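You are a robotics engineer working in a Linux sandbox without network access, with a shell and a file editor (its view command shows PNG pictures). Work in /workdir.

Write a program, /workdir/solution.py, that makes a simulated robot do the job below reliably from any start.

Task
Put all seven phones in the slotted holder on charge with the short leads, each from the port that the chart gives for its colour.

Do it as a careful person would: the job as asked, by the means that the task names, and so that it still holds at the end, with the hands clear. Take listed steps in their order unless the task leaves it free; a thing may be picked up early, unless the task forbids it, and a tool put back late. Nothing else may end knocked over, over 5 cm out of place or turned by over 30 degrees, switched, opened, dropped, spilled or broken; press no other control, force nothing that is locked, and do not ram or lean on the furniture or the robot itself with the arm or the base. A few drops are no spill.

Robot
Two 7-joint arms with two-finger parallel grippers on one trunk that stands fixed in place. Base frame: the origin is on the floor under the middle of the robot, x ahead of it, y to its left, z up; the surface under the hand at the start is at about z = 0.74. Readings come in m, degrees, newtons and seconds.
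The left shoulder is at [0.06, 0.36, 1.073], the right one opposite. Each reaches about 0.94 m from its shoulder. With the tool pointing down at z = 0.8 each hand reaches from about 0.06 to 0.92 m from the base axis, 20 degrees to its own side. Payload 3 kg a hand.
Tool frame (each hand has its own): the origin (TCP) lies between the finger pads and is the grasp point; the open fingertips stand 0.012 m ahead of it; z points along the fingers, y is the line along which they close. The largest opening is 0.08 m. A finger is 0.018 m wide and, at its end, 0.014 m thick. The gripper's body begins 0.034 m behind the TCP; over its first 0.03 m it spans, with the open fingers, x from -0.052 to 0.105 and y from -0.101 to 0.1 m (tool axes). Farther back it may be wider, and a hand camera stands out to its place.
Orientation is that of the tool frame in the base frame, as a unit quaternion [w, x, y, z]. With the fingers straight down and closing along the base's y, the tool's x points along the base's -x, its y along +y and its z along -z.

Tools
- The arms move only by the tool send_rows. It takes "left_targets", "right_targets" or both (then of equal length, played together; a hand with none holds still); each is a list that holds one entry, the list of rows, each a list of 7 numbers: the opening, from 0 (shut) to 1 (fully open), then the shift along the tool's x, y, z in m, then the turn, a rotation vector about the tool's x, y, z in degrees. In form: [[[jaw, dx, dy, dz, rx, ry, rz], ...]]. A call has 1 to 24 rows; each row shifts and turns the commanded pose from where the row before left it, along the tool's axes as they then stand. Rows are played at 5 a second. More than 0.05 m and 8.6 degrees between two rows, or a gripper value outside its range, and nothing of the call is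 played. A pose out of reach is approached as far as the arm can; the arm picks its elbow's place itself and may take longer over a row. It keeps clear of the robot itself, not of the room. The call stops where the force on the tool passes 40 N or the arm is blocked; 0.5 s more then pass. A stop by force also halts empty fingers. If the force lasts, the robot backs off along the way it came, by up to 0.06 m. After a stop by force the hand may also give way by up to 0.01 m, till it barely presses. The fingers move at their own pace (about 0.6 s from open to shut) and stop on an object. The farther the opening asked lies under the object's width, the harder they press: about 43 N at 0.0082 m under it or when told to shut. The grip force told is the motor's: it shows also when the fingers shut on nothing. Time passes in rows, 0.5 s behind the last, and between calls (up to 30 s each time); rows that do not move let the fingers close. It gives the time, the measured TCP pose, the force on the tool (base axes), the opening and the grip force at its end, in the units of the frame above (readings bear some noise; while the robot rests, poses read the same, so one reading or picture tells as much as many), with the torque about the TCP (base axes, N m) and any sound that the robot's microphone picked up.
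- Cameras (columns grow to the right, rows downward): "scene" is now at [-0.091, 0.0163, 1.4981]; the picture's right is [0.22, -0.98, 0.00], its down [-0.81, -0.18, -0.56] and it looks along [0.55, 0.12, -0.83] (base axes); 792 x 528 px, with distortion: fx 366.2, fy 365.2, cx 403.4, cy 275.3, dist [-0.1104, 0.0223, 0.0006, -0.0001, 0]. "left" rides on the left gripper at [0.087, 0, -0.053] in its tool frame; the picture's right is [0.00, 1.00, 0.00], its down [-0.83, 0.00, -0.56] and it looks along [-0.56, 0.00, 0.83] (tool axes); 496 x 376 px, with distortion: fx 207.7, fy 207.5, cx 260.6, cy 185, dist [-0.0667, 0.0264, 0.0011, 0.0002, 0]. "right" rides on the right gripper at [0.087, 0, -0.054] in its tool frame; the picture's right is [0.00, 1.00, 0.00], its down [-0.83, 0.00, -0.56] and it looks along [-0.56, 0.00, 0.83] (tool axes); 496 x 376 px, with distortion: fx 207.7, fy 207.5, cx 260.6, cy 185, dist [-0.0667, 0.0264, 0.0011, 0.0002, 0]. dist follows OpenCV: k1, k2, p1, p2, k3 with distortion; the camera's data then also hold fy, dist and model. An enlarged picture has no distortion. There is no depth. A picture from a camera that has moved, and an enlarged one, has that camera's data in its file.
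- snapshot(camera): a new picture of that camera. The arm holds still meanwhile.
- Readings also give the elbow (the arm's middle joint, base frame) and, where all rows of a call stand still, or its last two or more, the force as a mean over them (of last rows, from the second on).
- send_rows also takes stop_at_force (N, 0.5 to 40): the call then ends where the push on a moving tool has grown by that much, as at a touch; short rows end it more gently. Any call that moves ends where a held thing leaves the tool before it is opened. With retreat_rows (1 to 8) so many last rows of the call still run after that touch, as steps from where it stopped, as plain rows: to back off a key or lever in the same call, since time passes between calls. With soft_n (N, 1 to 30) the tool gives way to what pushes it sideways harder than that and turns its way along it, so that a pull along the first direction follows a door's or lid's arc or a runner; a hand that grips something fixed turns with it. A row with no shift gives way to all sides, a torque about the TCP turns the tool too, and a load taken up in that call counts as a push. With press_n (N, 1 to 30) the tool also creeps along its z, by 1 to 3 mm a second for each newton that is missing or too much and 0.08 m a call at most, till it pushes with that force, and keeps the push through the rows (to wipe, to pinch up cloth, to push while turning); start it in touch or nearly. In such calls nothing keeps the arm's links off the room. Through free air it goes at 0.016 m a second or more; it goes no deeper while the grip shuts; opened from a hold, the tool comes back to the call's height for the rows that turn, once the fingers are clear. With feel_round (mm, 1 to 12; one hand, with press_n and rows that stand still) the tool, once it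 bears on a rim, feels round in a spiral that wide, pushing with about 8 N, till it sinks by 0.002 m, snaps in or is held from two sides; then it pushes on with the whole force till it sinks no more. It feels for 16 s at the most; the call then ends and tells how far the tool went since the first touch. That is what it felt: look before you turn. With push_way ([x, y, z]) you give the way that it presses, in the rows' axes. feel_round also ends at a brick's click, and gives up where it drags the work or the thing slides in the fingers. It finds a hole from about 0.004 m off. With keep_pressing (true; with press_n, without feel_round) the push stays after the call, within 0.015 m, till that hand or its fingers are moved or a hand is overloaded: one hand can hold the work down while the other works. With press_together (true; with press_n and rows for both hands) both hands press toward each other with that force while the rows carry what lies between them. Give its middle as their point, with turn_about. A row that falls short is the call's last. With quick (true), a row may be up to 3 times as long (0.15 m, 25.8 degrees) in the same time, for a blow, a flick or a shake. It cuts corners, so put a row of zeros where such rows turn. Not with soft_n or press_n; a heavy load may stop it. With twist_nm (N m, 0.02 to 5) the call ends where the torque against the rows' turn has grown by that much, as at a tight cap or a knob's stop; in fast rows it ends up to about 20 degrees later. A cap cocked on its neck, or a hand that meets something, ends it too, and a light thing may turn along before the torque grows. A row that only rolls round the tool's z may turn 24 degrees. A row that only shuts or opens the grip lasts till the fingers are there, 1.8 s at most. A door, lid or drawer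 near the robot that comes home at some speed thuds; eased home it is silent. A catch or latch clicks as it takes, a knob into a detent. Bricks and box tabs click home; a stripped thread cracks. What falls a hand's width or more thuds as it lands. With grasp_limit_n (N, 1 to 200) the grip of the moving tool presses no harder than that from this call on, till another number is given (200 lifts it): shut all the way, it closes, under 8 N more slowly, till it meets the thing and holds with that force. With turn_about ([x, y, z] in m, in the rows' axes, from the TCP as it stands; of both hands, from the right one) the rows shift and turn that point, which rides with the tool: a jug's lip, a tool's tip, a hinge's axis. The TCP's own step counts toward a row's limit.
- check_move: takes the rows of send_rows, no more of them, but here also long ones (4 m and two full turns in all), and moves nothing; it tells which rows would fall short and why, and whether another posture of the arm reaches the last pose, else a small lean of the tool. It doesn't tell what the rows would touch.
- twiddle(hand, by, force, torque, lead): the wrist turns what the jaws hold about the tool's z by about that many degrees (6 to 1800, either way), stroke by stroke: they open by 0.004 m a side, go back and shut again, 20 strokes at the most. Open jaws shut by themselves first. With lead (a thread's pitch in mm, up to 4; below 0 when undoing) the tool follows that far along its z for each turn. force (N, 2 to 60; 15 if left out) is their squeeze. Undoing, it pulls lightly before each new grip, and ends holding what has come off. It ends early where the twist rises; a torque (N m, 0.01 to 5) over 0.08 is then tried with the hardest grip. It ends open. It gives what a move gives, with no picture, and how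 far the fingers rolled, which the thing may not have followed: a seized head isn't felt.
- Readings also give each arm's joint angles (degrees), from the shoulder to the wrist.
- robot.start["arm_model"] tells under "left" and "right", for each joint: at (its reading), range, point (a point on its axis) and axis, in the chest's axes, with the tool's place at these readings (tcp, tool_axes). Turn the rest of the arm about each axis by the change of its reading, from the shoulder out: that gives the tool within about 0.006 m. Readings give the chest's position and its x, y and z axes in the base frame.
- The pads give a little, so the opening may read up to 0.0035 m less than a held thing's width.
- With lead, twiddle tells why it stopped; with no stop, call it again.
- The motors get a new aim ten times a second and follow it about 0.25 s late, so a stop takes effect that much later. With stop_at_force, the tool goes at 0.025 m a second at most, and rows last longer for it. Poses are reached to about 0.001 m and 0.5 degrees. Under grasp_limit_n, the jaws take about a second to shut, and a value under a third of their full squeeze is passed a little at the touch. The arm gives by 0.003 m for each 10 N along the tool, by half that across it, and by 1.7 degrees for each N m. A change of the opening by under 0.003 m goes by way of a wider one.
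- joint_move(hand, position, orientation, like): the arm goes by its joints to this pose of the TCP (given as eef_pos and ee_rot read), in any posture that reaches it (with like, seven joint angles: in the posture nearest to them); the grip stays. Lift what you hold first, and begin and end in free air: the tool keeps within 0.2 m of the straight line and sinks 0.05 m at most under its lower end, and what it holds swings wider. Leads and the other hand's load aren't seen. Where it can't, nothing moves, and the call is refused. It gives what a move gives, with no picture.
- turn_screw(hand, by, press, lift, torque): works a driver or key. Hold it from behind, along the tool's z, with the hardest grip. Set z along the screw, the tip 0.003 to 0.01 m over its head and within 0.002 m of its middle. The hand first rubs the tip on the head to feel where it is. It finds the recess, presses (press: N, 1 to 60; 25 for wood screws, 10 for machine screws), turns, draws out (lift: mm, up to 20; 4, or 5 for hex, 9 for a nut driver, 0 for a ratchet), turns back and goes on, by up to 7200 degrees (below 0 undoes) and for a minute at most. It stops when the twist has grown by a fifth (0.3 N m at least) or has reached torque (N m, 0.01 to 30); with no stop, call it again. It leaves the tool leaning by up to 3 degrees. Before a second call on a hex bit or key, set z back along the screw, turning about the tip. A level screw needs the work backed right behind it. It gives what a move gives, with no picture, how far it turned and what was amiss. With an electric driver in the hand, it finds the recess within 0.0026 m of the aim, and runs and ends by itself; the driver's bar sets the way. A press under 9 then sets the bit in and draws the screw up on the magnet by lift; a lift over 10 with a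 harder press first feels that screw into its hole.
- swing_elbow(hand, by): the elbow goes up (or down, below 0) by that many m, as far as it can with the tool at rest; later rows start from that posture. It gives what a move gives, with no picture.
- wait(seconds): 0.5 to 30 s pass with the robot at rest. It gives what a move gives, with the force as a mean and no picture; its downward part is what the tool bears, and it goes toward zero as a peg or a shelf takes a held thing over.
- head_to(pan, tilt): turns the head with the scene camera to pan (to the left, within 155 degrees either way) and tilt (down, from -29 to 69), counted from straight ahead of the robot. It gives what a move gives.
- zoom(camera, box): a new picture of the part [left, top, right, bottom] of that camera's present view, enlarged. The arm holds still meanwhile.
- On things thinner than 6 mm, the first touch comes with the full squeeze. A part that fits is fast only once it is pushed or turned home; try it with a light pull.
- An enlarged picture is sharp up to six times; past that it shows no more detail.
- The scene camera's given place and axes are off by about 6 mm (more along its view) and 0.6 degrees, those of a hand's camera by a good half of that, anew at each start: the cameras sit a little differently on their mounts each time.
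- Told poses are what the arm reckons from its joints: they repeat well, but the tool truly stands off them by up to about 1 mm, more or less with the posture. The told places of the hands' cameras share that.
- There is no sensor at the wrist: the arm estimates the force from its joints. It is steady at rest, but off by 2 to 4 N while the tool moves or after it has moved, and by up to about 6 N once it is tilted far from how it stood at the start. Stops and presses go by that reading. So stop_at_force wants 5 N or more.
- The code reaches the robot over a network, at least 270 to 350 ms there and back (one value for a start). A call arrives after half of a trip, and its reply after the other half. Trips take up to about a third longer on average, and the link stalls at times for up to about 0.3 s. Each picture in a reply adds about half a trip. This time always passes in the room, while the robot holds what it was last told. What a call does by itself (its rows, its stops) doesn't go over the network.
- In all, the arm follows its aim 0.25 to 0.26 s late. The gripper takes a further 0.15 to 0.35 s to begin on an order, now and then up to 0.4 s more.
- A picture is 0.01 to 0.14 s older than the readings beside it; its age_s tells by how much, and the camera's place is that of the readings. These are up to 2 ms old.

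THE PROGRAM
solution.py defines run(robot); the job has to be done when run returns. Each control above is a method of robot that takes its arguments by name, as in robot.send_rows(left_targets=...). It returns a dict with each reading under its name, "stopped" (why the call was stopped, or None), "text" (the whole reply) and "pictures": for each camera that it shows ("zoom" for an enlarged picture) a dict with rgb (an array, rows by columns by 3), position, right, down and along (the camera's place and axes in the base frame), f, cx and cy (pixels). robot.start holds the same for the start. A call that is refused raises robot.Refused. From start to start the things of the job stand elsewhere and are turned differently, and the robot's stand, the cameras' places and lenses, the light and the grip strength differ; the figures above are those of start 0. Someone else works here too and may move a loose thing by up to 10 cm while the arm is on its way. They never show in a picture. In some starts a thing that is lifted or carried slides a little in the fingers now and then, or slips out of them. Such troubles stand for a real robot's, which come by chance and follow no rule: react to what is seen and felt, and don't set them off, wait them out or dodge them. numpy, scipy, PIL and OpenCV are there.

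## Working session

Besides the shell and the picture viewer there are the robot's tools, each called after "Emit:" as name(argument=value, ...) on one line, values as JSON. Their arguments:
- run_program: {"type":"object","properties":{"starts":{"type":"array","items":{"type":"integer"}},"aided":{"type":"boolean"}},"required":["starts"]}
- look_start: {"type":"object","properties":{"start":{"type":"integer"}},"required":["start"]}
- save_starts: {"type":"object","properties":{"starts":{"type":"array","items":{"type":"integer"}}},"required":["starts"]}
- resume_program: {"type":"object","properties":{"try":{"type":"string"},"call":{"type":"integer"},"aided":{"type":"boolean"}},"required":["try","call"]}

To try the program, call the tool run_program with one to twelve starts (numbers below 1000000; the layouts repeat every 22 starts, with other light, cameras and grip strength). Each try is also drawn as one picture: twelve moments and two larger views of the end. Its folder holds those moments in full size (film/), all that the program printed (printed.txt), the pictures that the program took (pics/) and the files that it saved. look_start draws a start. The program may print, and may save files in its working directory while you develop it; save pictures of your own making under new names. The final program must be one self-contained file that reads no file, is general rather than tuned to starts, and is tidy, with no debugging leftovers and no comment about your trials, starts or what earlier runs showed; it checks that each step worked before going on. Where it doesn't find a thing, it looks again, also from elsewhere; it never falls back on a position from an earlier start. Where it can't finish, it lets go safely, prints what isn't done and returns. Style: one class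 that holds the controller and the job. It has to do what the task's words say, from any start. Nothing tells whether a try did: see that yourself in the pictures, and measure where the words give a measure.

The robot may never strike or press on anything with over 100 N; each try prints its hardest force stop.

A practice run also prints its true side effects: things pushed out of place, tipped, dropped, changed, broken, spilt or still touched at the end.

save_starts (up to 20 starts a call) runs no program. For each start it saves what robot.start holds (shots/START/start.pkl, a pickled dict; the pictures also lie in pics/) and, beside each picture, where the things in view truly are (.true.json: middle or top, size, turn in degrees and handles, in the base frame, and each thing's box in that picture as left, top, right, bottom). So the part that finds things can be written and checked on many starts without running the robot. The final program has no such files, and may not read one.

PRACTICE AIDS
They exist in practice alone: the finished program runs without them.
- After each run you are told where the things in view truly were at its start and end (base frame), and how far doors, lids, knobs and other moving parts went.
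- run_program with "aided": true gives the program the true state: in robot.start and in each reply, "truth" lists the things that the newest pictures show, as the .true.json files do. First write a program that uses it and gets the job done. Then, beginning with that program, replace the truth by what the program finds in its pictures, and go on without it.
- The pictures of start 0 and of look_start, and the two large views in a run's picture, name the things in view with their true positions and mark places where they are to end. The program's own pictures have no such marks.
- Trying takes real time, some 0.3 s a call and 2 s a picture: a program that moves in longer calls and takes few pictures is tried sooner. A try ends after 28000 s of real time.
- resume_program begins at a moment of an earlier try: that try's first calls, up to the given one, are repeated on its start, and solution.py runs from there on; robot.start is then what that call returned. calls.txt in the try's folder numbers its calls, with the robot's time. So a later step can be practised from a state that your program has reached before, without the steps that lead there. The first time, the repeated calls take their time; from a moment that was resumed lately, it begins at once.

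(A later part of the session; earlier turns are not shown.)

```bash
cd /workdir && cat src/c_robot.py src/d_station.py
```

```text
class Charging:
    """The controller and the job. A step that fails raises RuntimeError and is tried anew."""

    def __init__(self, robot):
        self.robot = robot
        self.state = robot.start
        self.aim = {hand: self.tool(hand) for hand in HANDS}
        self.opening = {hand: self.state[hand + "_width"] for hand in HANDS}
        self.lens = dict(robot.start["pictures"])
        self.mount = {hand: inverse(self.tool(hand)) @ camera_pose(self.lens[hand]) for hand in HANDS}
        self.correction = {camera: np.zeros(6) for camera in self.lens}
        chest = pose(self.state["chest position"], np.array(self.state["chest axes"]).T)
        self.arm = {hand: self.arm_model(robot.start["arm_model"][hand], chest) for hand in HANDS}
        self.station = None
        self.sockets = None
        self.plugged = set()
        self.load = None
        self.tried = []
        self.before = []
        self.bias = {hand: [np.zeros(3)] for hand in HANDS}

    # Arm kinematics

    @staticmethod
    def arm_model(model, chest):
        axes = np.array(model["tool_axes"])
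        return {
            "at": np.radians(model["at"]),
            "range": np.radians(model["range"]),
            "points": carry(chest, model["point"]),
            "axes": np.array([chest[:3, :3] @ unit(axis) for axis in model["axis"]]),
            "tool": chest @ pose(model["tcp"], axes_of(axes[2], axes[1])),
        }

    def forward(self, hand, joints):
        """Tool pose, joint places and Jacobian at these joint angles (radians)."""
        arm = self.arm[hand]
        spin, shift, points, axes = np.eye(3), np.zeros(3), [], []
        for point, axis, angle in zip(arm["points"], arm["axes"], joints - arm["at"]):
            points.append(spin @ point + shift)
            axes.append(spin @ axis)
            spin = spin @ cv2.Rodrigues(axis * angle)[0]
            shift = points[-1] - spin @ point
        tool = pose(shift, spin) @ arm["tool"]
        points, axes = np.array(points), np.array(axes)
        return tool, points, np.vstack([np.cross(axes, tool[:3, 3] - points).T, axes.T])

    def solve(self, hand, goal, joints, rounds):
        """Joint angles near the given ones for a pose, the error left, and the joint places."""
        for _ in range(rounds):
            tool, points, jacobian = self.forward(hand, joints)
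            error = np.r_[goal[:3, 3] - tool[:3, 3], tool[:3, :3] @ rotation_between(tool, goal)]
            if abs(error).max() < 1e-3:
                break
            change = jacobian.T @ np.linalg.solve(jacobian @ jacobian.T + 2e-4 * np.eye(6), error)
            joints = np.clip(joints + change * min(1, 0.3 / abs(change).max()), *self.arm[hand]["range"].T)
        return joints, abs(error).max(), points

    def strain(self, hand, joints, path):
        """How awkward a path is from these joint angles: 0 is easy, over 1 cannot be done."""
        low, high = self.arm[hand]["range"].T
        here, worst = self.forward(hand, joints)[0], 0.0
        for goal in path:
            count = steps_between(here, goal, 0.05, 10)
            for step in range(1, count + 1):
                before = joints
                joints, error, points = self.solve(hand, between(here, goal, step / count), joints, 8)
                if error > 0.004:
                    return 2.0
                margin = np.degrees(np.minimum(joints - low, high - joints)) * [1, 1, 1, 3, 1, 1, 1]
                worst = max(worst, 1 - margin.min() / 45, (75 - np.degrees(joints[3])) / 38,
                            min(0.8, np.degrees(abs(joints - before).max()) / 70), (1.25 - points[3, 2]) / 0.25)
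            here = goal
        return worst

    def posture_for(self, hand, path):
        """The least strain on a path, and the joint angles to begin it with."""
        best = (2.0, None)
        heading = np.degrees(np.arctan2(-SIDE[hand] * path[0][1, 0], -path[0][0, 0]))
        heading = (heading + 250) % 360 - 250
        for swivel in (0, 25, -25, 50):
            seed = POSTURE + [swivel, 0, -swivel, 0, swivel / 2, 0, heading + 20]
            joints, error, _ = self.solve(hand, path[0], np.radians(seed), 40)
            if error < 0.002:
                strain = self.strain(hand, joints, path) + abs(swivel) / 500
                if strain < best[0]:
                    best = (strain, joints)
            if best[0] < 0.35:
                break
        return best

    # Motion

    def tool(self, hand):
        w, x, y, z = self.state[hand + "_ee_rot"]
        return pose(self.state[hand + "_eef_pos"], Rotation.from_quat([x, y, z, w]).as_matrix())

    def joints(self, hand):
        return np.radians(self.state[hand + "_joint angles"])

    def width(self, hand):
        return self.state[hand + "_width"]

    def row(self, hand, a, b):
        shift = (inverse(a) @ b)[:3, 3]
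        numbers = [min(1.0, self.opening[hand] / FULL_OPENING), *shift, *np.degrees(rotation_between(a, b))]
        return [float(number) for number in numbers]

    def send(self, rows, **options):
        """Plays rows; tells whether all were played in full."""
        try:
            self.state = self.robot.send_rows(**{hand + "_targets": [rows[hand]] for hand in rows}, **options)
        except self.robot.Refused as refusal:
            raise RuntimeError(f"a move was refused: {refusal}")
        return not self.state["stopped"] and "as far as the arm can" not in self.state["text"]

    def travel(self, paths, step=0.045, swing=8.0, **options):
        """Takes hands along their lists of poses, together; tells whether they got there."""
        tracks = {hand: [self.aim[hand]] for hand in paths}
        for stage in range(max(map(len, paths.values()))):
            legs = {hand: (tracks[hand][-1], path[min(stage, len(path) - 1)]) for hand, path in paths.items()}
            count = max(steps_between(a, b, step, swing) for a, b in legs.values())
            for hand, (a, b) in legs.items():
                tracks[hand] += [between(a, b, (index + 1) / count) for index in range(count)]
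        rows = {hand: [self.row(hand, a, b) for a, b in zip(track, track[1:])] for hand, track in tracks.items()}
        arrived = all(self.send({hand: rows[hand][first:first + 24] for hand in rows}, **options)
                      for first in range(0, max(map(len, rows.values())), 24))
        for hand, track in tracks.items():
            distance, angle = gap(track[-1], self.tool(hand))
            self.aim[hand] = track[-1] if arrived and distance < 0.002 and angle < 1.5 else self.tool(hand)
        return arrived

    def go(self, hand, *path, **options):
        self.go_both({hand: path}, **options)

    def go_both(self, paths, **options):
        if not self.travel(paths, **options):
            raise RuntimeError(f"a move ended early: {self.state['stopped'] or 'out of reach'}")

    def jump(self, hand, goal, *onward):
        """Takes an empty hand through free air to a pose, in a posture that suits the poses to follow."""
        strain, joints = self.posture_for(hand, [goal, *onward])
        if strain > 1:
            raise RuntimeError(f"the {hand} arm does not reach")
        x, y, z, w = Rotation.from_matrix(goal[:3, :3]).as_quat()
        try:
            self.state = self.robot.joint_move(
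                hand=hand, position=goal[:3, 3].tolist(), orientation=[float(v) for v in (w, x, y, z)],
                like=np.degrees(joints).tolist())
        except self.robot.Refused as refusal:
            raise RuntimeError(f"a move was refused: {refusal}")
        self.aim[hand] = self.tool(hand) if self.state["stopped"] else goal
        if self.state["stopped"]:
            raise RuntimeError(f"a move ended early: {self.state['stopped']}")

    def grip(self, hand, opening):
        self.opening[hand] = opening
        self.send({hand: [self.row(hand, pose(), pose())]})

    def rest(self, hand):
        middle = 0 if self.station is None else round(self.station[1, 3], 1)
        goal = pose([0.45, middle + 0.45 * SIDE[hand], 1.08], DOWN)
        if gap(goal, self.tool(hand))[0] > 0.01:
            self.jump(hand, goal)

    # Pictures

    def mounted(self, camera):
        """Where a camera is now, as the robot tells it."""
        return camera_pose(self.lens[camera]) if camera == "scene" else self.tool(camera) @ self.mount[camera]

    def look(self, camera, points, margin=0.0):
        """An enlarged picture that holds these points and a margin round them."""
        lens = self.lens[camera]
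        size = np.array(lens["rgb"].shape[1::-1], float)
        local = carry(inverse(self.mounted(camera) @ nudge(self.correction[camera])), np.atleast_2d(points))
        depth = np.maximum(local[:, 2:], 0.02)
        flat = np.clip(local[:, :2] / depth, -1.5, 1.5)
        radius = (flat ** 2).sum(axis=1, keepdims=True)
        k1, k2 = lens.get("dist", (0, 0))[:2]
        pixels = flat * (1 + k1 * radius + k2 * radius ** 2) * lens["f"] + [lens["cx"], lens["cy"]]
        low = (pixels - margin / depth * lens["f"]).min(axis=0)
        high = (pixels + margin / depth * lens["f"]).max(axis=0)
        half = size / 2 * np.clip(((high - low) / size).max(), 1 / 6, 1)
        middle = np.clip((low + high) / 2, half, size - half)
        box = [int(round(edge)) for edge in (*(middle - half), *(middle + half))]
        picture = self.robot.zoom(camera=camera, box=box)["pictures"]["zoom"]
        return self.corrected({"camera": camera, "told": camera_pose(picture), "rgb": picture["rgb"],
                               "f": picture["f"], "centre": np.array([picture["cx"], picture["cy"]])})

    def corrected(self, view, correction=None):
        correction = self.correction[view["camera"]] if correction is None else correction
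        return dict(view, pose=view["told"] @ nudge(correction))

    def viewpoint(self, hand, target, axes, distance):
        """The tool pose that gives its camera these axes and puts the target straight ahead."""
        return pose(target - axes[:, 2] * distance, axes) @ inverse(self.mount[hand])

    def turn_head(self, pan, tilt):
        self.state = self.robot.head_to(pan=float(pan), tilt=float(tilt))
        self.lens["scene"] = self.robot.snapshot(camera="scene")["pictures"]["scene"]

    # The station

    def at(self, x, y, z):
        return carry(self.station, [x, y, z])

    def ports(self):
        return carry(self.station, np.outer((COUNT // 2 - np.arange(COUNT)) * PITCH, Y))

    def find_station(self):
        """Finds the row of ports with the row of sockets behind it, from the head."""
        for head, middle in ((None, 0.0), ((0, 50), 0.0), ((25, 50), 0.3), ((-25, 50), -0.3)):
            if head:
                self.turn_head(*head)
            plane = pose([0.65, middle, TABLE_HEIGHT - MAT_LEVEL])
            view = self.look("scene", grid(plane, [-0.2, 0.28], [-0.33, 0.33]).reshape(-1, 3))
            score, self.station = self.search_rows(view, plane)
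            if score > 0.5:
                self.sockets = self.ports() + self.station[:3, :3] @ SOCKET_ROW
                return
        raise RuntimeError("the charger was not found")

    @staticmethod
    def search_rows(view, plane, step=0.001):
        """The best row of seven evenly spaced slots: its score and its frame."""
        grey = np.log(view["rgb"].mean(axis=2, dtype=np.float32) + 10)
        xs, ys = span(0.28, step), span(0.36, step)
        ports, sockets = (
            slot_match(sample(grey, project(view, grid(shifted(plane, Z * height), xs, ys))), half, step, 0.003)
            for height, half in ((0, PORT_HALF), (SOCKET_ROW[2], SOCKET_HALF)))
        peaks = np.argwhere((ports == cv2.dilate(ports, np.ones((7, 7)))) & (ports > 0.5))
        ports, sockets = cv2.dilate(ports, np.ones((3, 3))), cv2.dilate(sockets, np.ones((9, 9)))
        length = (COUNT - 1) * PITCH / step
        best = (0.0, None)
        for right in peaks:
            offsets = peaks - right
            for offset in offsets[(abs(np.hypot(*offsets.T) / length - 1) < 0.06) & (offsets[:, 1] > 0.9 * length)]:
                cells = right + np.outer(np.linspace(0, 1, COUNT), offset)
                axes = axes_of(Z, np.r_[offset, 0])
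                in_front = sample(ports, cells[None, :, ::-1], 0)
                behind = sample(sockets, (cells + axes[:2, 0] * SOCKET_ROW[0] / step)[None, :, ::-1], 0)
                score = 0.35 * (in_front.mean() + in_front.min()) + 0.3 * behind.mean()
                if score > best[0]:
                    best = (score, plane @ pose([*(cells.mean(axis=0) * step + [xs[0], ys[0]]), 0], axes))
        return best

    def slot_scores(self, view, slot, half, reach, step):
        """Match of one slot round its expected place."""
        rgb = view["rgb"].astype(np.float32)
        grey = rgb.mean(axis=2) if half == PORT_HALF else rgb.min(axis=2) + 0.3 * rgb.max(axis=2)
        cells = span(reach + 0.008, step)
        patch = sample(grey, project(view, grid(pose(slot, self.station[:3, :3]), cells, cells)))
        edge = int(round(0.008 / step))
        return slot_match(patch, half, step, 0.001)[edge:-edge, edge:-edge]

    def sight_row(self, view, slots, half, reach, step=0.00025):
        """Pixel positions of a row's slots, by number; the row as a whole is found first."""
        scores = [self.slot_scores(view, slot, half, reach, step) for slot in slots]
        common = peak(cv2.GaussianBlur(sum(cv2.dilate(score, np.ones((9, 9))) for score in scores), (0, 0), 3))
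        rows, columns = np.indices(scores[0].shape)
        far = np.hypot(rows - common[0], columns - common[1]) * step > 0.003
        sightings = {}
        for number, (slot, score) in enumerate(zip(slots, scores)):
            score = np.where(far, np.minimum(score, 0.3), score)
            shift = (peak(score) - len(score) // 2) * step
            pixel = project(view, slot + self.station[:3, :2] @ shift)
            if score.max() > 0.6 and in_picture(view, pixel, 10):
                sightings[number] = pixel
        return sightings

    def calibrate(self):
        """Measures the slots and the cameras' true mounts together, from several views and a touch."""
        views, heights = [self.look("scene", np.vstack([self.ports(), self.sockets]), 0.03)], []
        for hand in HANDS:
            stands = []
            for side, back, yaw in ((0, 42, 0), (-25, 25, -45), (20, 36, 30)):
                axes = (self.station[:3, :3] @ turn(X, side * SIDE[hand]) @ turn(Y, -back)
                        @ turn(Z, yaw * SIDE[hand]) @ axes_of(-Z, X))
                stands.append(self.viewpoint(hand, self.at(*SOCKET_ROW / 2), axes, 0.23))
            self.opening[hand] = FULL_OPENING
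            self.jump(hand, *stands)
            for stand in stands:
                self.go(hand, stand)
                views.append(self.look(hand, np.vstack([self.ports(), self.sockets]), 0.025))
            if self.adjust(views, 0.018, heights) > 1.0:
                raise RuntimeError("the ports and sockets could not be measured")
            heights.append(self.feel_height(hand))
            self.rest(hand)
        self.adjust(views, 0.008, heights)
        return [self.corrected(view) for view in views]

    def feel_height(self, hand):
        """The height of the charger's top, felt with the edge of the fingertips in front of the ports."""
        edge = pose([FINGER_HALF, 0, FINGER_TIP])
        touch = self.station @ pose([-0.016, PITCH / 2 * SIDE[hand], 0], turn(Y, -25) @ DOWN) @ inverse(edge)
        self.opening[hand] = 0.004
        self.go(hand, shifted(touch, self.station[:3, :3] @ [-0.04, 0, 0.1]), shifted(touch, Z * 0.018))
        self.travel({hand: [shifted(touch, Z * -0.015)]}, step=0.003, stop_at_force=6)
        felt = self.state["stopped"]
        height = (self.tool(hand) @ edge)[2, 3]
        self.go(hand, shifted(touch, Z * 0.03), shifted(touch, self.station[:3, :3] @ [-0.08, 0, 0.16]))
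        if not felt or abs(height - self.station[2, 3]) > 0.012:
            raise RuntimeError("the charger's top was not felt where it was seen")
        return height

    def adjust(self, views, reach, heights):
        """Fits the station and the mounts to the slots seen; gives the usual error in pixels."""
        sightings = []
        for index, view in enumerate(map(self.corrected, views)):
            for first, slots, half in ((0, self.ports(), PORT_HALF), (COUNT, self.sockets, SOCKET_HALF)):
                found = self.sight_row(view, slots, half, reach)
                sightings += [(index, first + number, pixel) for number, pixel in found.items()]
        if len(sightings) < 4 * len(views):
            return np.inf
        shots, numbers, pixels = (np.array(column) for column in zip(*sightings))
        cameras, station = list(self.correction), self.station
        ports = carry(inverse(station), self.ports())

        def unpack(values):
            place = station @ nudge([*values[:3], 0, 0, values[3]])
            return place, ports + SOCKET_ROW + values[4:25].reshape(-1, 3), values[25:].reshape(-1, 6)

        def residuals(values):
            place, sockets, corrections = unpack(values)
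            points = carry(place, np.vstack([ports, sockets]))
            seen = np.array([project(self.corrected(view, corrections[cameras.index(view["camera"])]), points)
                             for view in views])
            return np.concatenate([(seen[shots, numbers] - pixels).ravel(), values[4:25] / 0.002,
                                   np.repeat((place[2, 3] - np.array(heights)) / 0.0005, 10),
                                   (corrections / np.repeat([0.012, 0.024], 3)).ravel()])

        fit = least_squares(residuals, np.r_[np.zeros(25), *self.correction.values()],
                            loss="soft_l1", f_scale=0.4, x_scale=0.001)
        self.station, sockets, corrections = unpack(fit.x)
        self.sockets = carry(self.station, sockets)
        self.correction = dict(zip(cameras, corrections))
        return np.median(abs(fit.fun[:2 * len(sightings)]))

    def phone_colours(self, views):
        """The phones' colours from left to right, read on their top ends beside the sockets."""
        along = np.r_[np.linspace(-0.022, -0.009, 6), np.linspace(0.009, 0.022, 6)]
        colours = []
        for socket in self.sockets:
            points = grid(pose(socket, self.station[:3, :3]), along, span(0.002, 0.001))
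            samples = [sample(view["rgb"], project(view, points)) for view in views]
            colours.append(np.median(np.reshape(samples, (-1, 3)), axis=0))
        names, worst = name_colours(colours)
        if worst > 0.7:
            raise RuntimeError("the phones' colours could not be told")
        return names

    def read_chart(self):
        """The colours of the chart's cards, from port 1 to port 7."""
        for width in (0.3, 0.45):
            view = self.look("scene", [self.at(x, y, z) for x in (0.1, 0.3) for y in (-width, width)
                                       for z in (-0.02, 0.24)])
            worst, names = self.read_cards(view)
            if worst < 0.6:
                return names
        raise RuntimeError("the chart could not be read")

    def read_cards(self, view):
        rgb = cv2.GaussianBlur(view["rgb"], (0, 0), 1).astype(np.float32)
        shown = np.ones(rgb.shape[:2], np.uint8)
        for socket in self.sockets:
            outline = carry(pose(socket, self.station[:3, :3]), box_corners(0.038, 0.009, -0.14, 0.002))
            cv2.fillConvexPoly(shown, cv2.convexHull(project(view, outline).astype(np.int32)), 0)
        scale = view["f"] / np.linalg.norm(self.at(0.2, 0, 0.1) - view["pose"][:3, 3])
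        vivid = (rgb.max(axis=2) > 1.9 * rgb.min(axis=2) + 5).astype(np.uint8) & shown
        vivid = cv2.morphologyEx(vivid, cv2.MORPH_OPEN, disc(0.009 * scale))
        _, _, stats, centres = cv2.connectedComponentsWithStats(vivid)
        areas = stats[:, cv2.CC_STAT_AREA] / scale ** 2
        centres = centres[(areas > 0.0008) & (areas < 0.008)]
        cells = np.stack(np.meshgrid(span(0.3, 0.05), span(0.3, 0.05)), axis=-1).reshape(-1, 2)
        best = (np.inf, None)
        for left, right in itertools.combinations(sorted(centres, key=lambda centre: centre[0]), 2):
            for first, last in itertools.combinations(range(COUNT), 2):
                pitch = (right - left) / (last - first)
                if last - first < 3 or not 0.03 < pitch[0] / scale < 0.09 or abs(pitch[1]) > 0.6 * pitch[0]:
                    continue
                pixels = (left + np.outer(np.arange(COUNT) - first, pitch))[:, None] + cells * pitch[0]
                weights = sample(shown.astype(np.float32), pixels, 0)[..., None]
                if weights.mean(axis=1).min() > 0.3:
                    names, worst = name_colours((sample(rgb, pixels) * weights).sum(axis=1) / weights.sum(axis=1))
                    best = min(best, (worst, names), key=lambda found: found[0])
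        return best
```

```bash
cd /workdir && cat src/e_leads.py src/z_run.py dev.py
```

```text
    # Finding plugs

    def mat(self):
        return self.station @ pose(Z * MAT_LEVEL)

    def white_look(self, camera, points, margin):
        view = self.look(camera, points, margin)
        view["white"] = whiteness(view["rgb"])
        if camera != "scene":
            middles, halves = hand_boxes(self.width(camera))
            view["covers"] = [carry(self.tool(camera), middle + box_corners(*half[:2], -half[2], half[2]))
                              for middle, half in zip(middles[5:], halves[5:] + 0.001)]
        return view

    def survey(self):
        """All plugs that rest on the table, as seen from the head, each with its view."""
        for hand in HANDS:
            self.rest(hand)
        plugs = []
        for side in (1, -1):
            xs, ys = np.arange(-0.29, 0.02, 0.001), span(0.17, 0.001) + side * 0.14
            view = self.white_look("scene", grid(self.mat(), [-0.27, -0.01], ys[[15, -15]]).reshape(-1, 3), 0)
            plugs += [(*plug, view) for plug in find_plugs(view, self.mat(), xs, ys, PLUGS)]
        keep("survey", [self.overview()] + list({id(p[3]): p[3] for p in plugs}.values()), [p[:3] for p in distinct(plugs)])  # DBG
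        return distinct(plugs)

    def clearance(self, tool, opening):
        """How far the hand at this pose keeps from the charger, the holder and the phones."""
        boxes = np.array([((-0.033, 0.021), (-0.141, 0.141), (-0.07, 0.0)),
                          ((-0.017, 0.007), (-0.162, 0.162), (-0.07, MAT_LEVEL + 0.006)),
                          ((0.02, 0.115), (-0.145, 0.145), (-0.07, -0.005)),
                          ((0.031, 0.103), (-0.124, 0.124), (-0.07, SOCKET_ROW[2]))])
        points = carry(inverse(self.station) @ tool, hand_points(round(opening, 3)))
        return box_distance(points, boxes.mean(axis=2), np.diff(boxes, axis=2)[..., 0] / 2)

    @staticmethod
    def grip_frame(plug, kind):
        """The plug's frame turned so that its y is up, and the plug's width and height in that frame."""
        frame = pose(plug[:3, 3], axes_of(plug[:3, 2], Z))
        across = abs(frame[:3, :2].T @ plug[:3, :2]) @ [PLUGS[kind]["width"], PLUGS[kind]["thick"]]
        return frame, across

    def crowding(self, view, plug, kind):
        """The share of the fingertips' places beside a plug that other leads take up."""
        frame, (across, _) = self.grip_frame(plug, kind)
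        level = pose([*plug[:2, 3], self.mat()[2, 3] + PLAN_HEIGHT], axes_of(Z, frame[:3, 2]))
        beside = across / 2 + np.arange(0.003, 0.0175, 0.0005)
        spots = grid(level, np.r_[-beside, beside], np.arange(-0.009, 0.011, 0.001))
        taken = sample(view["white"], project(view, spots), 0) > 0.4
        _, outline = hull_of(view, carry(plug, np.vstack(plug_parts(kind)[::2])))
        own = ((project(view, spots)[..., None, :] - outline) * outward(outline)[0]).sum(axis=3).max(axis=2) < 2
        return np.mean(taken & ~own)

    # Picking and laying

    def plug_frame(self, side, place, pitch=0):
        """A grip frame over the mat with its tip to one side, dipped by the pitch."""
        return self.mat() @ pose(place, axes_of(turn(X, -side * pitch) @ Y * side, Z))

    def meeting(self, giver):
        """The grip frame at which this hand offers a plug to the other."""
        return self.plug_frame(SIDE[giver], [-0.15, 0.02 * SIDE[giver], 0.14], 45)

    def pick_pose(self, plug, kind):
        frame, (_, height) = self.grip_frame(plug, kind)
        tool = frame @ top_grip(PICK_LEAN, TOP_GRIP_REAR, -height / 2)
        tips = carry(tool, box_corners(FINGER_HALF, 0.02, FINGER_TIP, FINGER_TIP))
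        return shifted(tool, Z * max(0, self.mat()[2, 3] + 0.001 - tips[:, 2].min()))

    def overhead(self, hand, plug, kind):
        """A tool pose from which the camera looks nearly straight down on a plug."""
        axes = axes_of(Z, plug[:3, 2]) @ turn(X, -12) @ axes_of(-Z, -Y)
        return self.viewpoint(hand, middle_of(plug, kind), axes, 0.17)

    def pick_path(self, hand, plug, kind):
        grasp = self.pick_pose(plug, kind)
        offer = self.meeting(hand) @ top_grip(PICK_LEAN, TOP_GRIP_REAR, -0.003)
        return [self.overhead(hand, plug, kind), grasp, shifted(grasp, Z * 0.1), offer]

    def pick(self, hand, kind, plug):
        """Picks up the plug that was seen at this pose; gives its grip frame in the hand."""
        path = self.pick_path(hand, plug, kind)
        log("pick", hand, kind, self.local(plug), "strain %.2f" % self.posture_for(hand, path)[0], "clear %.3f" % self.clearance(path[1], 0.026))  # DBG
        self.jump(hand, *path)
        if not 0.045 < self.opening[hand] < 0.055:
            self.grip(hand, 0.05)
        middle = middle_of(plug, kind)
        top = self.white_look(hand, middle, 0.035)
        plane = pose([*middle[:2], self.mat()[2, 3]], self.station[:3, :3])
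        near = [found for found in find_plugs(top, plane, span(0.04, 0.001), span(0.04, 0.001), [kind])
                if np.linalg.norm((middle_of(found[2], kind) - middle)[:2]) < 0.015]
        if not near:
            keep("lost", [top], plug, kind)  # DBG
            raise RuntimeError(f"the {kind} plug is not where it was seen")
        plug = near[0][2]
        self.go(hand, shifted(self.pick_pose(plug, kind), Z * 0.035))
        front = self.white_look(hand, middle_of(plug, kind), 0.025)
        plug, share = self.fit_resting([top, front], plug, kind)
        log("  fit %.2f top %.2f" % (share, near[0][0]), self.local(plug), "crowd %.2f" % self.crowding(top, plug, kind))  # DBG
        keep("pick", [top, front], plug, kind)  # DBG
        frame, (across, _) = self.grip_frame(plug, kind)
        grasp = self.pick_pose(plug, kind)
        if share < 0.45 or self.clearance(grasp, across + 0.007) < 0.002:
            raise RuntimeError(f"the {kind} plug cannot be taken where it lies")
        self.opening[hand] = across + 0.007
        self.go(hand, shifted(grasp, Z * 0.025), shifted(grasp, Z * 0.01), step=0.01)
        self.travel({hand: [grasp]}, step=0.004, stop_at_force=7)
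        self.grip(hand, 0)
        self.load = hand
        held = inverse(self.tool(hand)) @ frame
        log("  gripped", self.width(hand), (self.tool(hand) - grasp)[:3, 3] * 1000, self.state["stopped"])  # DBG
        self.go(hand, shifted(self.aim[hand], Z * 0.05))
        if not self.holding(hand, kind):
            raise RuntimeError(f"the {kind} plug is not in the fingers")
        held[1, 3] = 0
        return pose(held[:3, 3], axes_of(held[:3, 2] * [1, 0, 1], held[:3, 1] * [1, 0, 1]))

    @staticmethod
    def fit_resting(views, plug, kind):
        """The best fit to a plug's outlines, from guesses at several rolls and heights."""
        fits = []
        for roll, lift in itertools.product((0, 45, 90, 135), (0, 0.005, 0.011)):
            sight = unit(views[0]["pose"][:3, 3] - plug[:3, 3])
            guess = shifted(plug, sight * lift) @ pose(axes=turn(Z, roll))
            fits.append(fit_plug(views, guess, kind, (0.005, 0.005, 0.005, 15, 15, 30)))
        return max(fits, key=lambda fit: fit[1])

    def holding(self, hand, kind):
        """Across which of its sizes the hand holds a plug, by its opening; None if it holds none."""
        for size in ("width", "thick"):
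            if -0.0022 < self.width(hand) - PLUGS[kind][size] < 0.0003:
                return size
        return None

    def lay_out(self, hand, held, reach, height):
        """Lifts the lead clear, then lays it out along the front of the mat, free end first."""
        side = SIDE[hand]
        places = ([LAY_LINE, -0.12 * side, 0.39], [LAY_LINE, -0.11 * side, 0.33], [LAY_LINE, reach * side, height])
        up, *down = (self.plug_frame(side, place) @ inverse(held) for place in places)
        self.go(hand, shifted(self.aim[hand], Z * 0.1), up, step=0.035)
        self.go(hand, *down, step=0.03)

    def put_down(self, hand):
        """Sets whatever the hand holds down on the front of the mat."""
        tool = self.tool(hand)
        place = self.at(LAY_LINE + 0.02, 0.1 * SIDE[hand], MAT_LEVEL + 0.04)
        low = pose(place, axes_of(-Z, tool[:3, 1]))
        self.travel({hand: [shifted(tool, Z * 0.04), shifted(low, Z * max(0.05, tool[2, 3] - place[2])), low]})

    # Passing from hand to hand

    def taker_pose(self, giver, across, lean):
        """Where the other hand takes the offered plug by its flats."""
        roll = 90 if across == "thick" else 90 + 90 * SIDE[giver]
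        return self.meeting(giver) @ pose(axes=turn(Z, roll)) @ rear_grip(lean)

    def pass_over(self, giver, kind, held, lean, onward):
        """Passes the plug to the other hand, which then holds it by its flats from behind."""
        taker, across = OTHER[giver], self.holding(giver, kind)
        if not across:
            raise RuntimeError(f"the {kind} plug is not in the fingers")
        offer = self.meeting(giver) @ inverse(held)
        take = self.taker_pose(giver, across, lean if across == "width" else 10)
        final = self.taker_pose(giver, "width", lean)
        ready = shifted(take @ pose([0.03, 0, -0.04]), Z * 0.08)
        log("  pass", across, "lean", lean, inverse(held)[:3, 3])  # DBG
        self.go(giver, shifted(self.aim[giver], Z * max(0, offer[2, 3] - 0.03 - self.aim[giver][2, 3])), offer)
        self.jump(taker, ready, take, final, *onward)
        self.opening[taker] = 0.03
        self.go(taker, take @ pose([0.025, 0, -0.01]))
        self.go(taker, take, step=0.008)
        self.take_over(taker, kind)
        if across == "thick":
            self.go(taker, self.taker_pose(giver, "width", 10))
            self.centre(giver, kind, lean)

    def take_over(self, taker, kind):
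        giver = OTHER[taker]
        self.grip(taker, 0)
        log("  taken", self.width(giver), self.width(taker), self.state[taker + "_wrist_force"])  # DBG
        if self.holding(taker, kind) != "thick":
            keep("nottaken", [self.look(h, self.meeting(giver)[:3, 3], 0.03) for h in ("left", "right", "scene")])  # DBG
            raise RuntimeError(f"the {kind} plug was not taken over")
        self.load = taker
        self.grip(giver, 0.03)
        self.go(giver, self.aim[giver] @ pose([0.01, 0, -0.06]))

    def centre(self, giver, kind, lean):
        """Squares the plug: the giver takes it across its width, and the other hand takes it anew."""
        taker, offer = OTHER[giver], self.meeting(giver) @ top_grip(PICK_LEAN, TOP_GRIP_REAR, -0.006)
        self.go(giver, offer @ pose([0.002, 0, -0.02]))
        self.go(giver, offer, step=0.008)
        self.grip(giver, 0)
        log("  centre", self.width(giver), self.state[giver + "_wrist_force"])  # DBG
        if self.holding(giver, kind) != "width":
            raise RuntimeError(f"the {kind} plug was not taken back")
        self.load = giver
        self.grip(taker, 0.02)
        self.go(taker, self.taker_pose(giver, "width", lean))
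        self.take_over(taker, kind)

    # Plugging in

    def seated_pose(self, slot, lean):
        return pose(slot, self.station[:3, :3] @ axes_of(-Z, -Y)) @ rear_grip(lean)

    def way_in(self, kind, slot, lean):
        seated = self.seated_pose(slot, lean)
        shifts = {"wide": ([-0.08, 0, 0.05], [-0.02, 0, 0.026], [0, 0, 0.021]),
                  "slim": ([-0.16, 0, 0.07], [-0.02, 0, 0.04], [0, 0, 0.016])}[kind]
        return [shifted(seated, self.station[:3, :3] @ shift) for shift in shifts] + [seated]

    def lean_for(self, hand, kind, slot):
        """The least lean of the hand with which it reaches a slot at ease."""
        leans = (20, 28, 36) if kind == "wide" else (12, 20, 28, 36, 42)
        strains = [self.posture_for(hand, self.way_in(kind, slot, lean))[0] + lean / 100 for lean in leans]
        return leans[int(np.argmin(strains))]

    def sight_slot(self, hand, kind, slot):
        """Where the hand's camera sees a slot, and how well."""
        view, step = self.look(hand, slot + Z * 0.012, 0.025), 0.0002
        scores = self.slot_scores(view, slot, PORT_HALF if kind == "wide" else SOCKET_HALF, 0.006, step)
        keep("hover", [view], slot)  # DBG
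        return slot + self.station[:3, :2] @ (peak(scores) - len(scores) // 2) * step, scores.max()

    def push_home(self, hand, kind, slot, lean):
        *way, _ = self.way_in(kind, slot, lean)
        self.go(hand, *way)
        for attempt in range(3):
            seen, score = self.sight_slot(hand, kind, slot)
            seated = self.seated_pose(seen if score > 0.6 else slot, lean)
            self.go(hand, shifted(seated, Z * (PLUGS[kind]["shell"][2] + 0.004)), step=0.01)
            self.travel({hand: [shifted(seated, Z * -0.004)]}, step=0.003, stop_at_force=8)
            log("  seen %.2f" % score, (seen - slot) * 1000, "touch", (self.tool(hand) - seated)[:3, 3] * 1000, "snap" in self.state["text"])  # DBG
            if "snap" not in self.state["text"]:
                down = (self.tool(hand)[:3, :3].T @ -Z).tolist()
                self.send({hand: [self.row(hand, pose(), pose())] * 3}, press_n=15, feel_round=4, push_way=down)
                self.aim[hand] = self.tool(hand)
                log("  felt", (self.tool(hand) - seated)[:3, 3] * 1000, "snap" in self.state["text"], (self.state["stopped"] or "")[30:110])  # DBG
            keep("seated", [self.look(hand, slot + Z * 0.012, 0.025)])  # DBG
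            if "snap" in self.state["text"]:
                self.load = None
                self.grip(hand, 0.016)
                self.travel({hand: [self.aim[hand] @ pose([0, 0, -0.025]), shifted(way[0], Z * 0.03)]})
                return
            self.go(hand, way[-1], step=0.01)
            if not self.holding(hand, kind):
                break
        raise RuntimeError(f"the {kind} plug did not go in")

    def plug_in(self, giver, kind, held, slot):
        taker = OTHER[giver]
        lean = self.lean_for(taker, kind, slot)
        self.pass_over(giver, kind, held, lean, self.way_in(kind, slot, lean))
        self.go(giver, shifted(self.aim[giver], [0, 0.12 * SIDE[giver], 0.08]))
        self.rest(giver)
        self.push_home(taker, kind, slot, lean)

    def local(self, plug):  # DBG
        p = inverse(self.station) @ plug  # DBG
        return "[%.0f %.0f %.1f] head %.0f pitch %.0f roll %.0f" % (*(p[:2, 3] * 1000), (p[2, 3] - MAT_LEVEL) * 1000, np.degrees(np.arctan2(p[1, 2], p[0, 2])), np.degrees(np.arcsin(p[2, 2])), (np.degrees(np.arctan2(p[2, 0], p[2, 1])) + 90) % 180 - 90)  # DBG

    # The job

    def hardship(self, found):
        """How hard a sighted plug is to pick up."""
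        share, kind, plug, view = found
        blocked = self.clearance(self.pick_pose(plug, kind), 0.026) < 0.005
        failures = sum(gap(plug, other)[0] < 0.01 for other in self.tried)
        return 2 * self.crowding(view, plug, kind) + 2 * max(0, 0.85 - share) + 5 * blocked + 0.5 * failures

    def plug_wide(self, port):
        """Takes the handiest lead and puts its wide plug into the port."""
        for _ in range(3):
            self.before = plugs = self.survey()
            plugs = [found for found in plugs if found[0] > 0.55]
            if not plugs:
                raise RuntimeError("no free lead was found")
            _, kind, plug, _ = min(plugs, key=lambda found: self.hardship(found) + 0.8 * (found[1] == "slim")
                                   + 4 * found[2][0, 3])
            self.tried.append(plug)
            hand = "left" if kind == "wide" else "right"
            held = self.pick(hand, kind, plug)
            if kind == "wide":
                if carry(inverse(self.station), plug[:3, 3])[0] > LAY_LINE + 0.045:
                    self.lay_out(hand, held, 0.07, 0.14)
                self.plug_in(hand, kind, held, self.ports()[port])
                self.plugged.add(port)
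                return
            self.lay_out(hand, held, 0.19, 0.012)
            self.load = None
            self.withdraw(hand)
        raise RuntimeError("no wide plug could be got at")

    def plug_slim(self, port, socket):
        """Finds the free end of the lead in the port and puts it into the phone."""
        plugs = self.survey()
        wides = [middle_of(found[2], "wide") for found in plugs if found[1] == "wide" and found[0] > 0.5]

        def doubt(found):
            middle = middle_of(found[2], "slim")
            paired = any(abs(np.linalg.norm(middle - wide) - 0.367) < 0.008 for wide in wides)
            unmoved = any(old[1] == "slim" and gap(old[2], found[2])[0] < 0.004 for old in self.before)
            away = unit((middle - self.ports()[port])[:2]) @ found[2][:2, 2]
            return paired + 2 * unmoved + 2 * (1 - found[0]) + (1 - away) / 2
        slims = [found for found in plugs if found[1] == "slim" and found[0] > 0.5
                 and np.linalg.norm(found[2][:3, 3] - self.ports()[port]) < 0.33]
        log("  slims", [("%.2f" % doubt(p), "%.2f" % p[0], self.local(p[2])) for p in sorted(slims, key=doubt)[:3]])  # DBG
        if not slims or min(map(doubt, slims)) > 2:
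            raise RuntimeError("the lead's free end was not found")
        plug = min(slims, key=doubt)[2]
        hand = min(HANDS, key=lambda hand: self.posture_for(hand, self.pick_path(hand, plug, "slim"))[0]
                   + 0.3 * (hand == "left"))
        self.plug_in(hand, "slim", self.pick(hand, "slim", plug), socket)

    def withdraw(self, hand):
        """Opens the fingers a little and draws the hand back and up."""
        self.aim[hand] = self.tool(hand)
        if self.opening[hand] < 0.016:
            self.grip(hand, self.width(hand) + 0.01)
        if self.aim[hand][2, 3] < 1.0:
            back = self.aim[hand] @ pose([0, 0, -0.05])
            self.travel({hand: [back, shifted(back, [0, 0.03 * SIDE[hand], 0.07])]})

    def recover(self):
        """After a failed step: sets down what is held and clears the hands."""
        carrier, self.load = self.load, None
        for hand in sorted(HANDS, key=lambda hand: hand == carrier):
            self.aim[hand] = self.tool(hand)
            if hand == carrier and self.width(hand) > 0.003:
                self.put_down(hand)
            self.withdraw(hand)
            self.rest(hand)

    def connect(self, port, socket):
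        for _ in range(5):
            try:
                if port not in self.plugged:
                    self.plug_wide(port)
                self.plug_slim(port, socket)
                return True
            except RuntimeError as trouble:
                log("TROUBLE", trouble)  # DBG
                keep("trouble", [self.look(h, self.tool(h)[:3, 3], 0.05) for h in HANDS] + [self.overview()])  # DBG
                self.recover()
        return False

    def overview(self):  # DBG
        return self.look("scene", [self.at(x, y, z) for x, z in ((-0.27, -0.06), (0.07, 0.2)) for y in (-0.25, 0.25)])  # DBG

    def run(self):
        for hand in HANDS:
            self.rest(hand)
        self.find_station()
        phones = self.phone_colours(self.calibrate())
        chart = self.read_chart()
        log(self.station[:3, 3], "yaw %.2f" % np.degrees(self.station[1, 0]), [self.correction[c][:3] * 1000 for c in self.correction])  # DBG
        for port in range(COUNT - 1, -1, -1):
            log("PORT", port + 1)  # DBG
            if not self.connect(port, self.sockets[phones.index(chart[port])]):
                print(f"Not done: port {port + 1}")
                break
        self.recover()
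        keep("end", [self.overview()])  # DBG


def run(robot):
    Charging(robot).run()

import pickle,time,traceback,re
np.set_printoptions(precision=4,suppress=True,linewidth=250,legacy='1.25')
_n=[0]; _c=[None]; _log=open('log.txt','w'); _calls=open('moves.txt','w')
def log(*a):
    if _c[0] is None: return
    print('%5.0f #%d'%(_c[0].state['t'],_c[0].robot.n),*a,file=_log,flush=True)
def keep(name,views,*rest):
    _n[0]+=1; c=_c[0]
    vs=[{k:v for k,v in w.items() if k!='white'} for w in views]
    for v in vs: v['rgb']=cv2.imencode('.jpg',v['rgb'][:,:,::-1],[1,96])[1]
    pickle.dump(dict(views=vs,rest=rest,station=c.station,sockets=c.sockets,corr=c.correction,mount=c.mount,state={k:v for k,v in c.state.items() if k not in('pictures','arm_model')}),open('k%03d_%s.pkl'%(_n[0],name),'wb'))
class Spy:
    def __init__(s,r): s.r=r; s.n=0; s.start=r.start; s.Refused=r.Refused
    def __getattr__(s,name):
        f=getattr(s.r,name)
        def g(**k):
            s.n+=1
            try: o=f(**k)
            except Exception as e:
                print(s.n,name,'REFUSED',e,file=_calls,flush=True); raise
            if 'left_joint angles' in o:
                hs=[h for h in HANDS if h+'_targets' in k or k.get('hand')==h]
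                heard=re.findall(r'heard[^\n]*',o['text'])
                print(s.n,'%.1f'%o['t'],name[:5],*['%s n%d p%s q%s F%s w%.4f'%(h[0],len(k.get(h+'_targets',[[]])[0]),np.round(o[h+'_eef_pos'],3).tolist(),np.round(o[h+'_joint angles']).astype(int).tolist(),o[h+'_wrist_force'],o[h+'_width']) for h in hs],(o['stopped'] or '')[:110],*heard,'FAR' if 'as far as the arm can' in o['text'] else '',file=_calls,flush=True)
            return o
        return g
def run(robot):
    c=_c[0]=Charging(Spy(robot)); t0=time.time()
    try: c.run()
    except Exception as e:
        log(traceback.format_exc()[-900:]); print('EXC',repr(e)[:200])
    print('real time %.0f'%(time.time()-t0))
```

```bash
cd /workdir && cat t15.py t17.py t18.py dv.py sv.py kv.py; ls runs | tail -12; nproc
```

```text
from dv import *
import main
TR={'009_start0':(.568,.065),'009_start1':(.568,.115),'010_start0':(.568,.065),'010_start10':(.718,-.035),'010_start2':(.568,-.085),'010_start3':(.618,-.035),'010_start5':(.668,-.035)}
def ba(c,views,S,heights,pix,cam,shot,z0=.0005):
    shots,numbers,pixels=(np.array(x) for x in zip(*S))
    cameras=list(c.correction); station=c.station; ports=carry(inverse(station),c.ports()); n=len(views)
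    sig=np.array([[.006,.006,.015,.01,.01,.01] if k=='scene' else [.0035]*3+[.006]*3 for k in cameras])*cam
    def unpack(v): return station@nudge([*v[:3],0,0,v[3]]),ports+SOCKET_ROW+v[4:25].reshape(-1,3),v[25:43].reshape(-1,6),v[43:].reshape(-1,6)
    def res(v):
        place,so,co,pe=unpack(v); pts=carry(place,np.vstack([ports,so]))
        seen=np.array([project(c.corrected(w,co[cameras.index(w['camera'])]+pe[i]),pts) for i,w in enumerate(views)])
        return np.concatenate([(seen[shots,numbers]-pixels).ravel()/pix,v[4:25]/.001,(place[2,3]-np.array(heights))/z0,(co/sig).ravel(),(pe/np.repeat(shot,3)).ravel()])
    f=least_squares(res,np.zeros(43+6*n),x_scale=.001,loss='soft_l1',f_scale=2)
    return unpack(f.x),np.median(abs(f.fun[:2*len(S)]))*pix
data={}
for k,xy in TR.items():
    D=pickle.load(open('runs/%s/D.pkl'%k,'rb')); V=D['cal']
    c=Charging(R); c.station=pose([*xy,.8015]); c.sockets=c.ports()+SOCKET_ROW
    S=[]
    for i,v in enumerate(map(c.corrected,V)):
        for first,slots,half in ((0,c.ports(),PORT_HALF),(COUNT,c.sockets,SOCKET_HALF)):
            S+=[(i,first+n,p) for n,p in c.sight_row(v,slots,half,.018).items()]
    data[k]=(c,V,S); print(k,len(S),end='; ')
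pickle.dump({k:v[1:] for k,v in data.items()},open('cal.pkl','wb'))
for pix,cam,shot in ():
    print('\n',pix,cam,shot)
    for k,(c,V,S) in data.items():
        (pl,so,co,pe),e=ba(c,V,S,[.802,.802],pix,cam,shot)
        print(k,'%.2f'%e,((pl[:3,3]-c.station[:3,3])*1000).round(1),'yaw %.2f'%np.degrees(pl[1,0]),'so',((so-carry(inverse(c.station),c.ports())).mean(0)*1000).round(1),[(x*[1000,1000,1000,57,57,57]).round(1).tolist() for x in co[1:]])
print()
for k in ('010_start2','010_start5'):
    c,V,S=data[k]
    (pl,so,co,pe),e=ba(c,V,S,[.802,.802],.4,1,(.0006,.002))
    cams=list(c.correction); pts=carry(pl,np.vstack([carry(inverse(c.station),c.ports()),so]))
    for i,w in enumerate(V):
        px=project(c.corrected(w,co[cams.index(w['camera'])]+pe[i]),pts)
        print(k,w['camera'],(pe[i]*[1000,1000,1000,57,57,57]).round(1),[(n,round(float(np.linalg.norm(px[n]-p)),1)) for j,n,p in S if j==i])
import time
for k,(c,V,S) in data.items():
    o=[]
    for v in (V[0],V[1],V[4]):
        sc,st=c.search_rows(c.corrected(v),pose([*c.station[:2,3],.8016]))
        o.append('%.2f %s'%(sc,((st-c.station)[:2,3]*1000).round(0) if st is not None else None))
    print(k,o)
from t16 import *
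import itertools
def frame(side,x,y,h,head,pitch,roll):
    d=turn(Z,side*head)@turn(X,-side*pitch)@Y*side
    return c.mat()@pose([x,y*side,h],axes_of(d,Z)@turn(Z,side*roll))
def q6(hand,P,base):
    # follow from a comfortable upright pose above
    U=pose(P[:3,3]+Z*.08,axes_of(-Z,P[:3,1]) ); j=starts1(hand,U)
    if j is None: return -99
    J,ok=sim(hand,j,[P]); 
    lo,hi=np.degrees(c.arm[hand]['range'].T); m=np.minimum(J[-1]-lo,hi-J[-1])
    return min(J[:,5].min(),m[[0,1,2,4,6]].min(),3*m[3]) if ok else -99
def starts1(hand,P):
    heading=(np.degrees(np.arctan2(-SIDE[hand]*P[1,0],-P[0,0]))+250)%360-250
    j,e,_=c.solve(hand,P,np.radians(POSTURE+[0,0,0,0,0,0,heading+20]),60)
    return j if e<.002 else None
def low(T,op): return carry(T,hand_points(op))[:,2].min()-.74
res=[]
for x,y,h,head,pitch,roll in itertools.product((-.15,),(0.,),(.14,.2),(0,20,40),(45,60),(0,-20,20)):
    G=[];T=[];CL=[];LO=[]
    for xy in ((0.568,0.115),(0.568,-0.085),(0.718,0.115)):
        c.station=pose([*xy,0.802])
        for giver in HANDS:
            s=SIDE[giver]; F=frame(s,x,y-.5*xy[1]*s,h,head,pitch,roll)
            offer=F@top_grip(PICK_LEAN,TOP_GRIP_REAR,-.003); take=F@pose(axes=turn(Z,90+90*s))@rear_grip(20)
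            G.append(q6(giver,offer,0)); T.append(q6(OTHER[giver],take,0))
            CL+=[c.clearance(offer,.03),c.clearance(take,.03)]; LO+=[low(offer,.03),low(take,.03)]
    print((x,y,h,head,pitch,roll),np.round(G).astype(int),np.round(T).astype(int),'%.3f %.3f'%(min(CL),min(LO)))
from dv import *
import sys,time
def resurvey(f):
    d=load(f); c=ctl(d); plugs=[]
    for v in d['views']: v['white']=whiteness(v['rgb'])
    for v in d['views'][1:]:
        side=1 if (carry(inverse(c.mat()),v['pose'][:3,3]+rays(v,[396,264])*0.8)[1]>0) else -1
        xs, ys = np.arange(-0.29, 0.02, 0.001), span(0.17, 0.001) + side * 0.14
        plugs+=[(*p,v) for p in find_plugs(v,c.mat(),xs,ys,PLUGS)]
    return d,c,distinct(plugs)
def tail(c,f,flip):
    p=inverse(c.mat())@f[2]; e=carry(p,-Z*(PLUGS[f[1]]['length']+RELIEF+.002))
    return [*e[:2],np.arctan2(p[1,2],p[0,2])+np.pi*flip]
if __name__=='__main__':
  for f,port in (('012_start2/k005',6),('012_start13/k005',6),('012_start3/k005',6),('012_start3/k013',5),('012_start3/k021',4),('012_start3/k029',3),('012_start10/k005',6),('012_start10/k013',5)):
    d,c,P=resurvey(glob.glob('runs/'+f+'*')[0]); v=d['views'][0]; t=time.time()
    plane=shifted(c.mat(),Z*PLAN_HEIGHT)
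    top=c.ports()[port]+Z*.05; eye=v['pose'][:3,3]; q=carry(inverse(plane),eye+(top-eye)*(plane[2,3]-eye[2])/(top[2]-eye[2]))
    st=[(q[0]+a,q[1]+b,h) for a in span(.02,.004) for b in span(.02,.004) for h in np.radians(range(0,360,15))]
    SL=[p for p in P if p[1]=='slim']; ends=np.array([tail(c,p,0) for p in SL])
    a=follow_cables(v,plane,st,ends); b=follow_cables(v,plane,[tail(c,p,1) for p in P if p[1]=='wide' and p[0]>.6],ends)
    print(f,'%.1fs'%(time.time()-t),'wides',[round(p[0],2) for p in P if p[1]=='wide'])
    for i in np.argsort(a)[:8]: print('   %.2f port %.1f wide %.1f'%(SL[i][0],a[i],b[i]),c.local(SL[i][2]))
import json,glob,cv2,numpy as np,pickle
from main import *
np.set_printoptions(precision=4,suppress=True,linewidth=200)
class R: start=pickle.load(open('/workdir/shots/0/start.pkl','rb'))
def loadview(png,camera='scene'):
    j=json.load(open(png[:-4]+'.json')); P=camera_pose(j)
    return dict(camera=camera,told=P,pose=P,rgb=cv2.imread(png)[:,:,::-1].copy(),f=j['f'],centre=np.array([j['cx'],j['cy']]))
from tile import tile
def show(ims,cols=3,w=None,out='viz/a.png'):
    o=[]
    for i in ims:
        if isinstance(i,dict): i=i['rgb']
        if i.dtype!=np.uint8: i=np.clip(i,0,255).astype(np.uint8)
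        o.append(np.ascontiguousarray(i[:,:,::-1] if i.ndim==3 else np.dstack([i]*3)))
    tile(o,out,cols,w)
def draw(view,plugs,mag=1):
    im=cv2.resize(view['rgb'],None,fx=mag,fy=mag,interpolation=cv2.INTER_CUBIC)
    for share,kind,plug in plugs:
        col=(255,0,0) if kind=='wide' else (0,200,0)
        for part in plug_parts(kind)[:3]:
            px=hull_of(view,carry(plug,part))[1]
            cv2.polylines(im,[np.round(((px+.5)*mag-.5)*16).astype(np.int32)],True,col,1,cv2.LINE_AA,4)
        u=project(view,carry(plug,[0,0,.012]))*mag
        roll=np.degrees(np.arctan2(plug[2,0],plug[2,1]))%180
        cv2.putText(im,'%.2f r%d'%(share,roll),(int(u[0]),int(u[1])),0,.45,(255,255,0),1,cv2.LINE_AA)
    return im
def load(f):
    d=pickle.load(open(f,'rb'))
    for v in d['views']:
        if v['rgb'].ndim<3: v['rgb']=cv2.imdecode(v['rgb'],1)[:,:,::-1].copy()
    return d
def ctl(d):
    c=Charging(R); c.station=d['station']; c.sockets=d['sockets']; c.state=d['state']; c.correction=d['corr']; c.mount=d['mount']; return c
import sys
from dv import *
ims=[]
for f in sys.argv[2:]:
    i=None
    if ':' in f: f,i=f.split(':'); i=int(i)
    f=glob.glob(f+'*')[0]
    d=load(f); P=d['rest'][0] if 'survey' in f else []
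    if 'pick' in f or 'lost' in f: P=[(0,d['rest'][1],d['rest'][0])]
    for v in (d['views'] if i is None else [d['views'][i]]):
        im=draw(v,P)
        cv2.putText(im,f.split('/')[-2][4:]+' '+f.split('/')[-1][:-4],(4,14),0,.5,(255,255,0),1,cv2.LINE_AA)
        ims.append(im)
c=int(sys.argv[1])
show(ims,c,1600//c if c>1 else None)
import sys
from dv import *
ims=[]
for f in sys.argv[2:]:
    d=load(f)
    for v in d['views']:
        im=v['rgb'].copy()
        cv2.putText(im,f.split('/')[-1][:-4],(4,14),0,.5,(255,255,0),1,cv2.LINE_AA)
        ims.append(im)
c=int(sys.argv[1])
show(ims,c,1500//c if c>1 else None)
010_start2
010_start3
010_start5
011_start0
011_start2
011_start3
012_start0
012_start10
012_start13
012_start2
012_start3
012_start5
2
```

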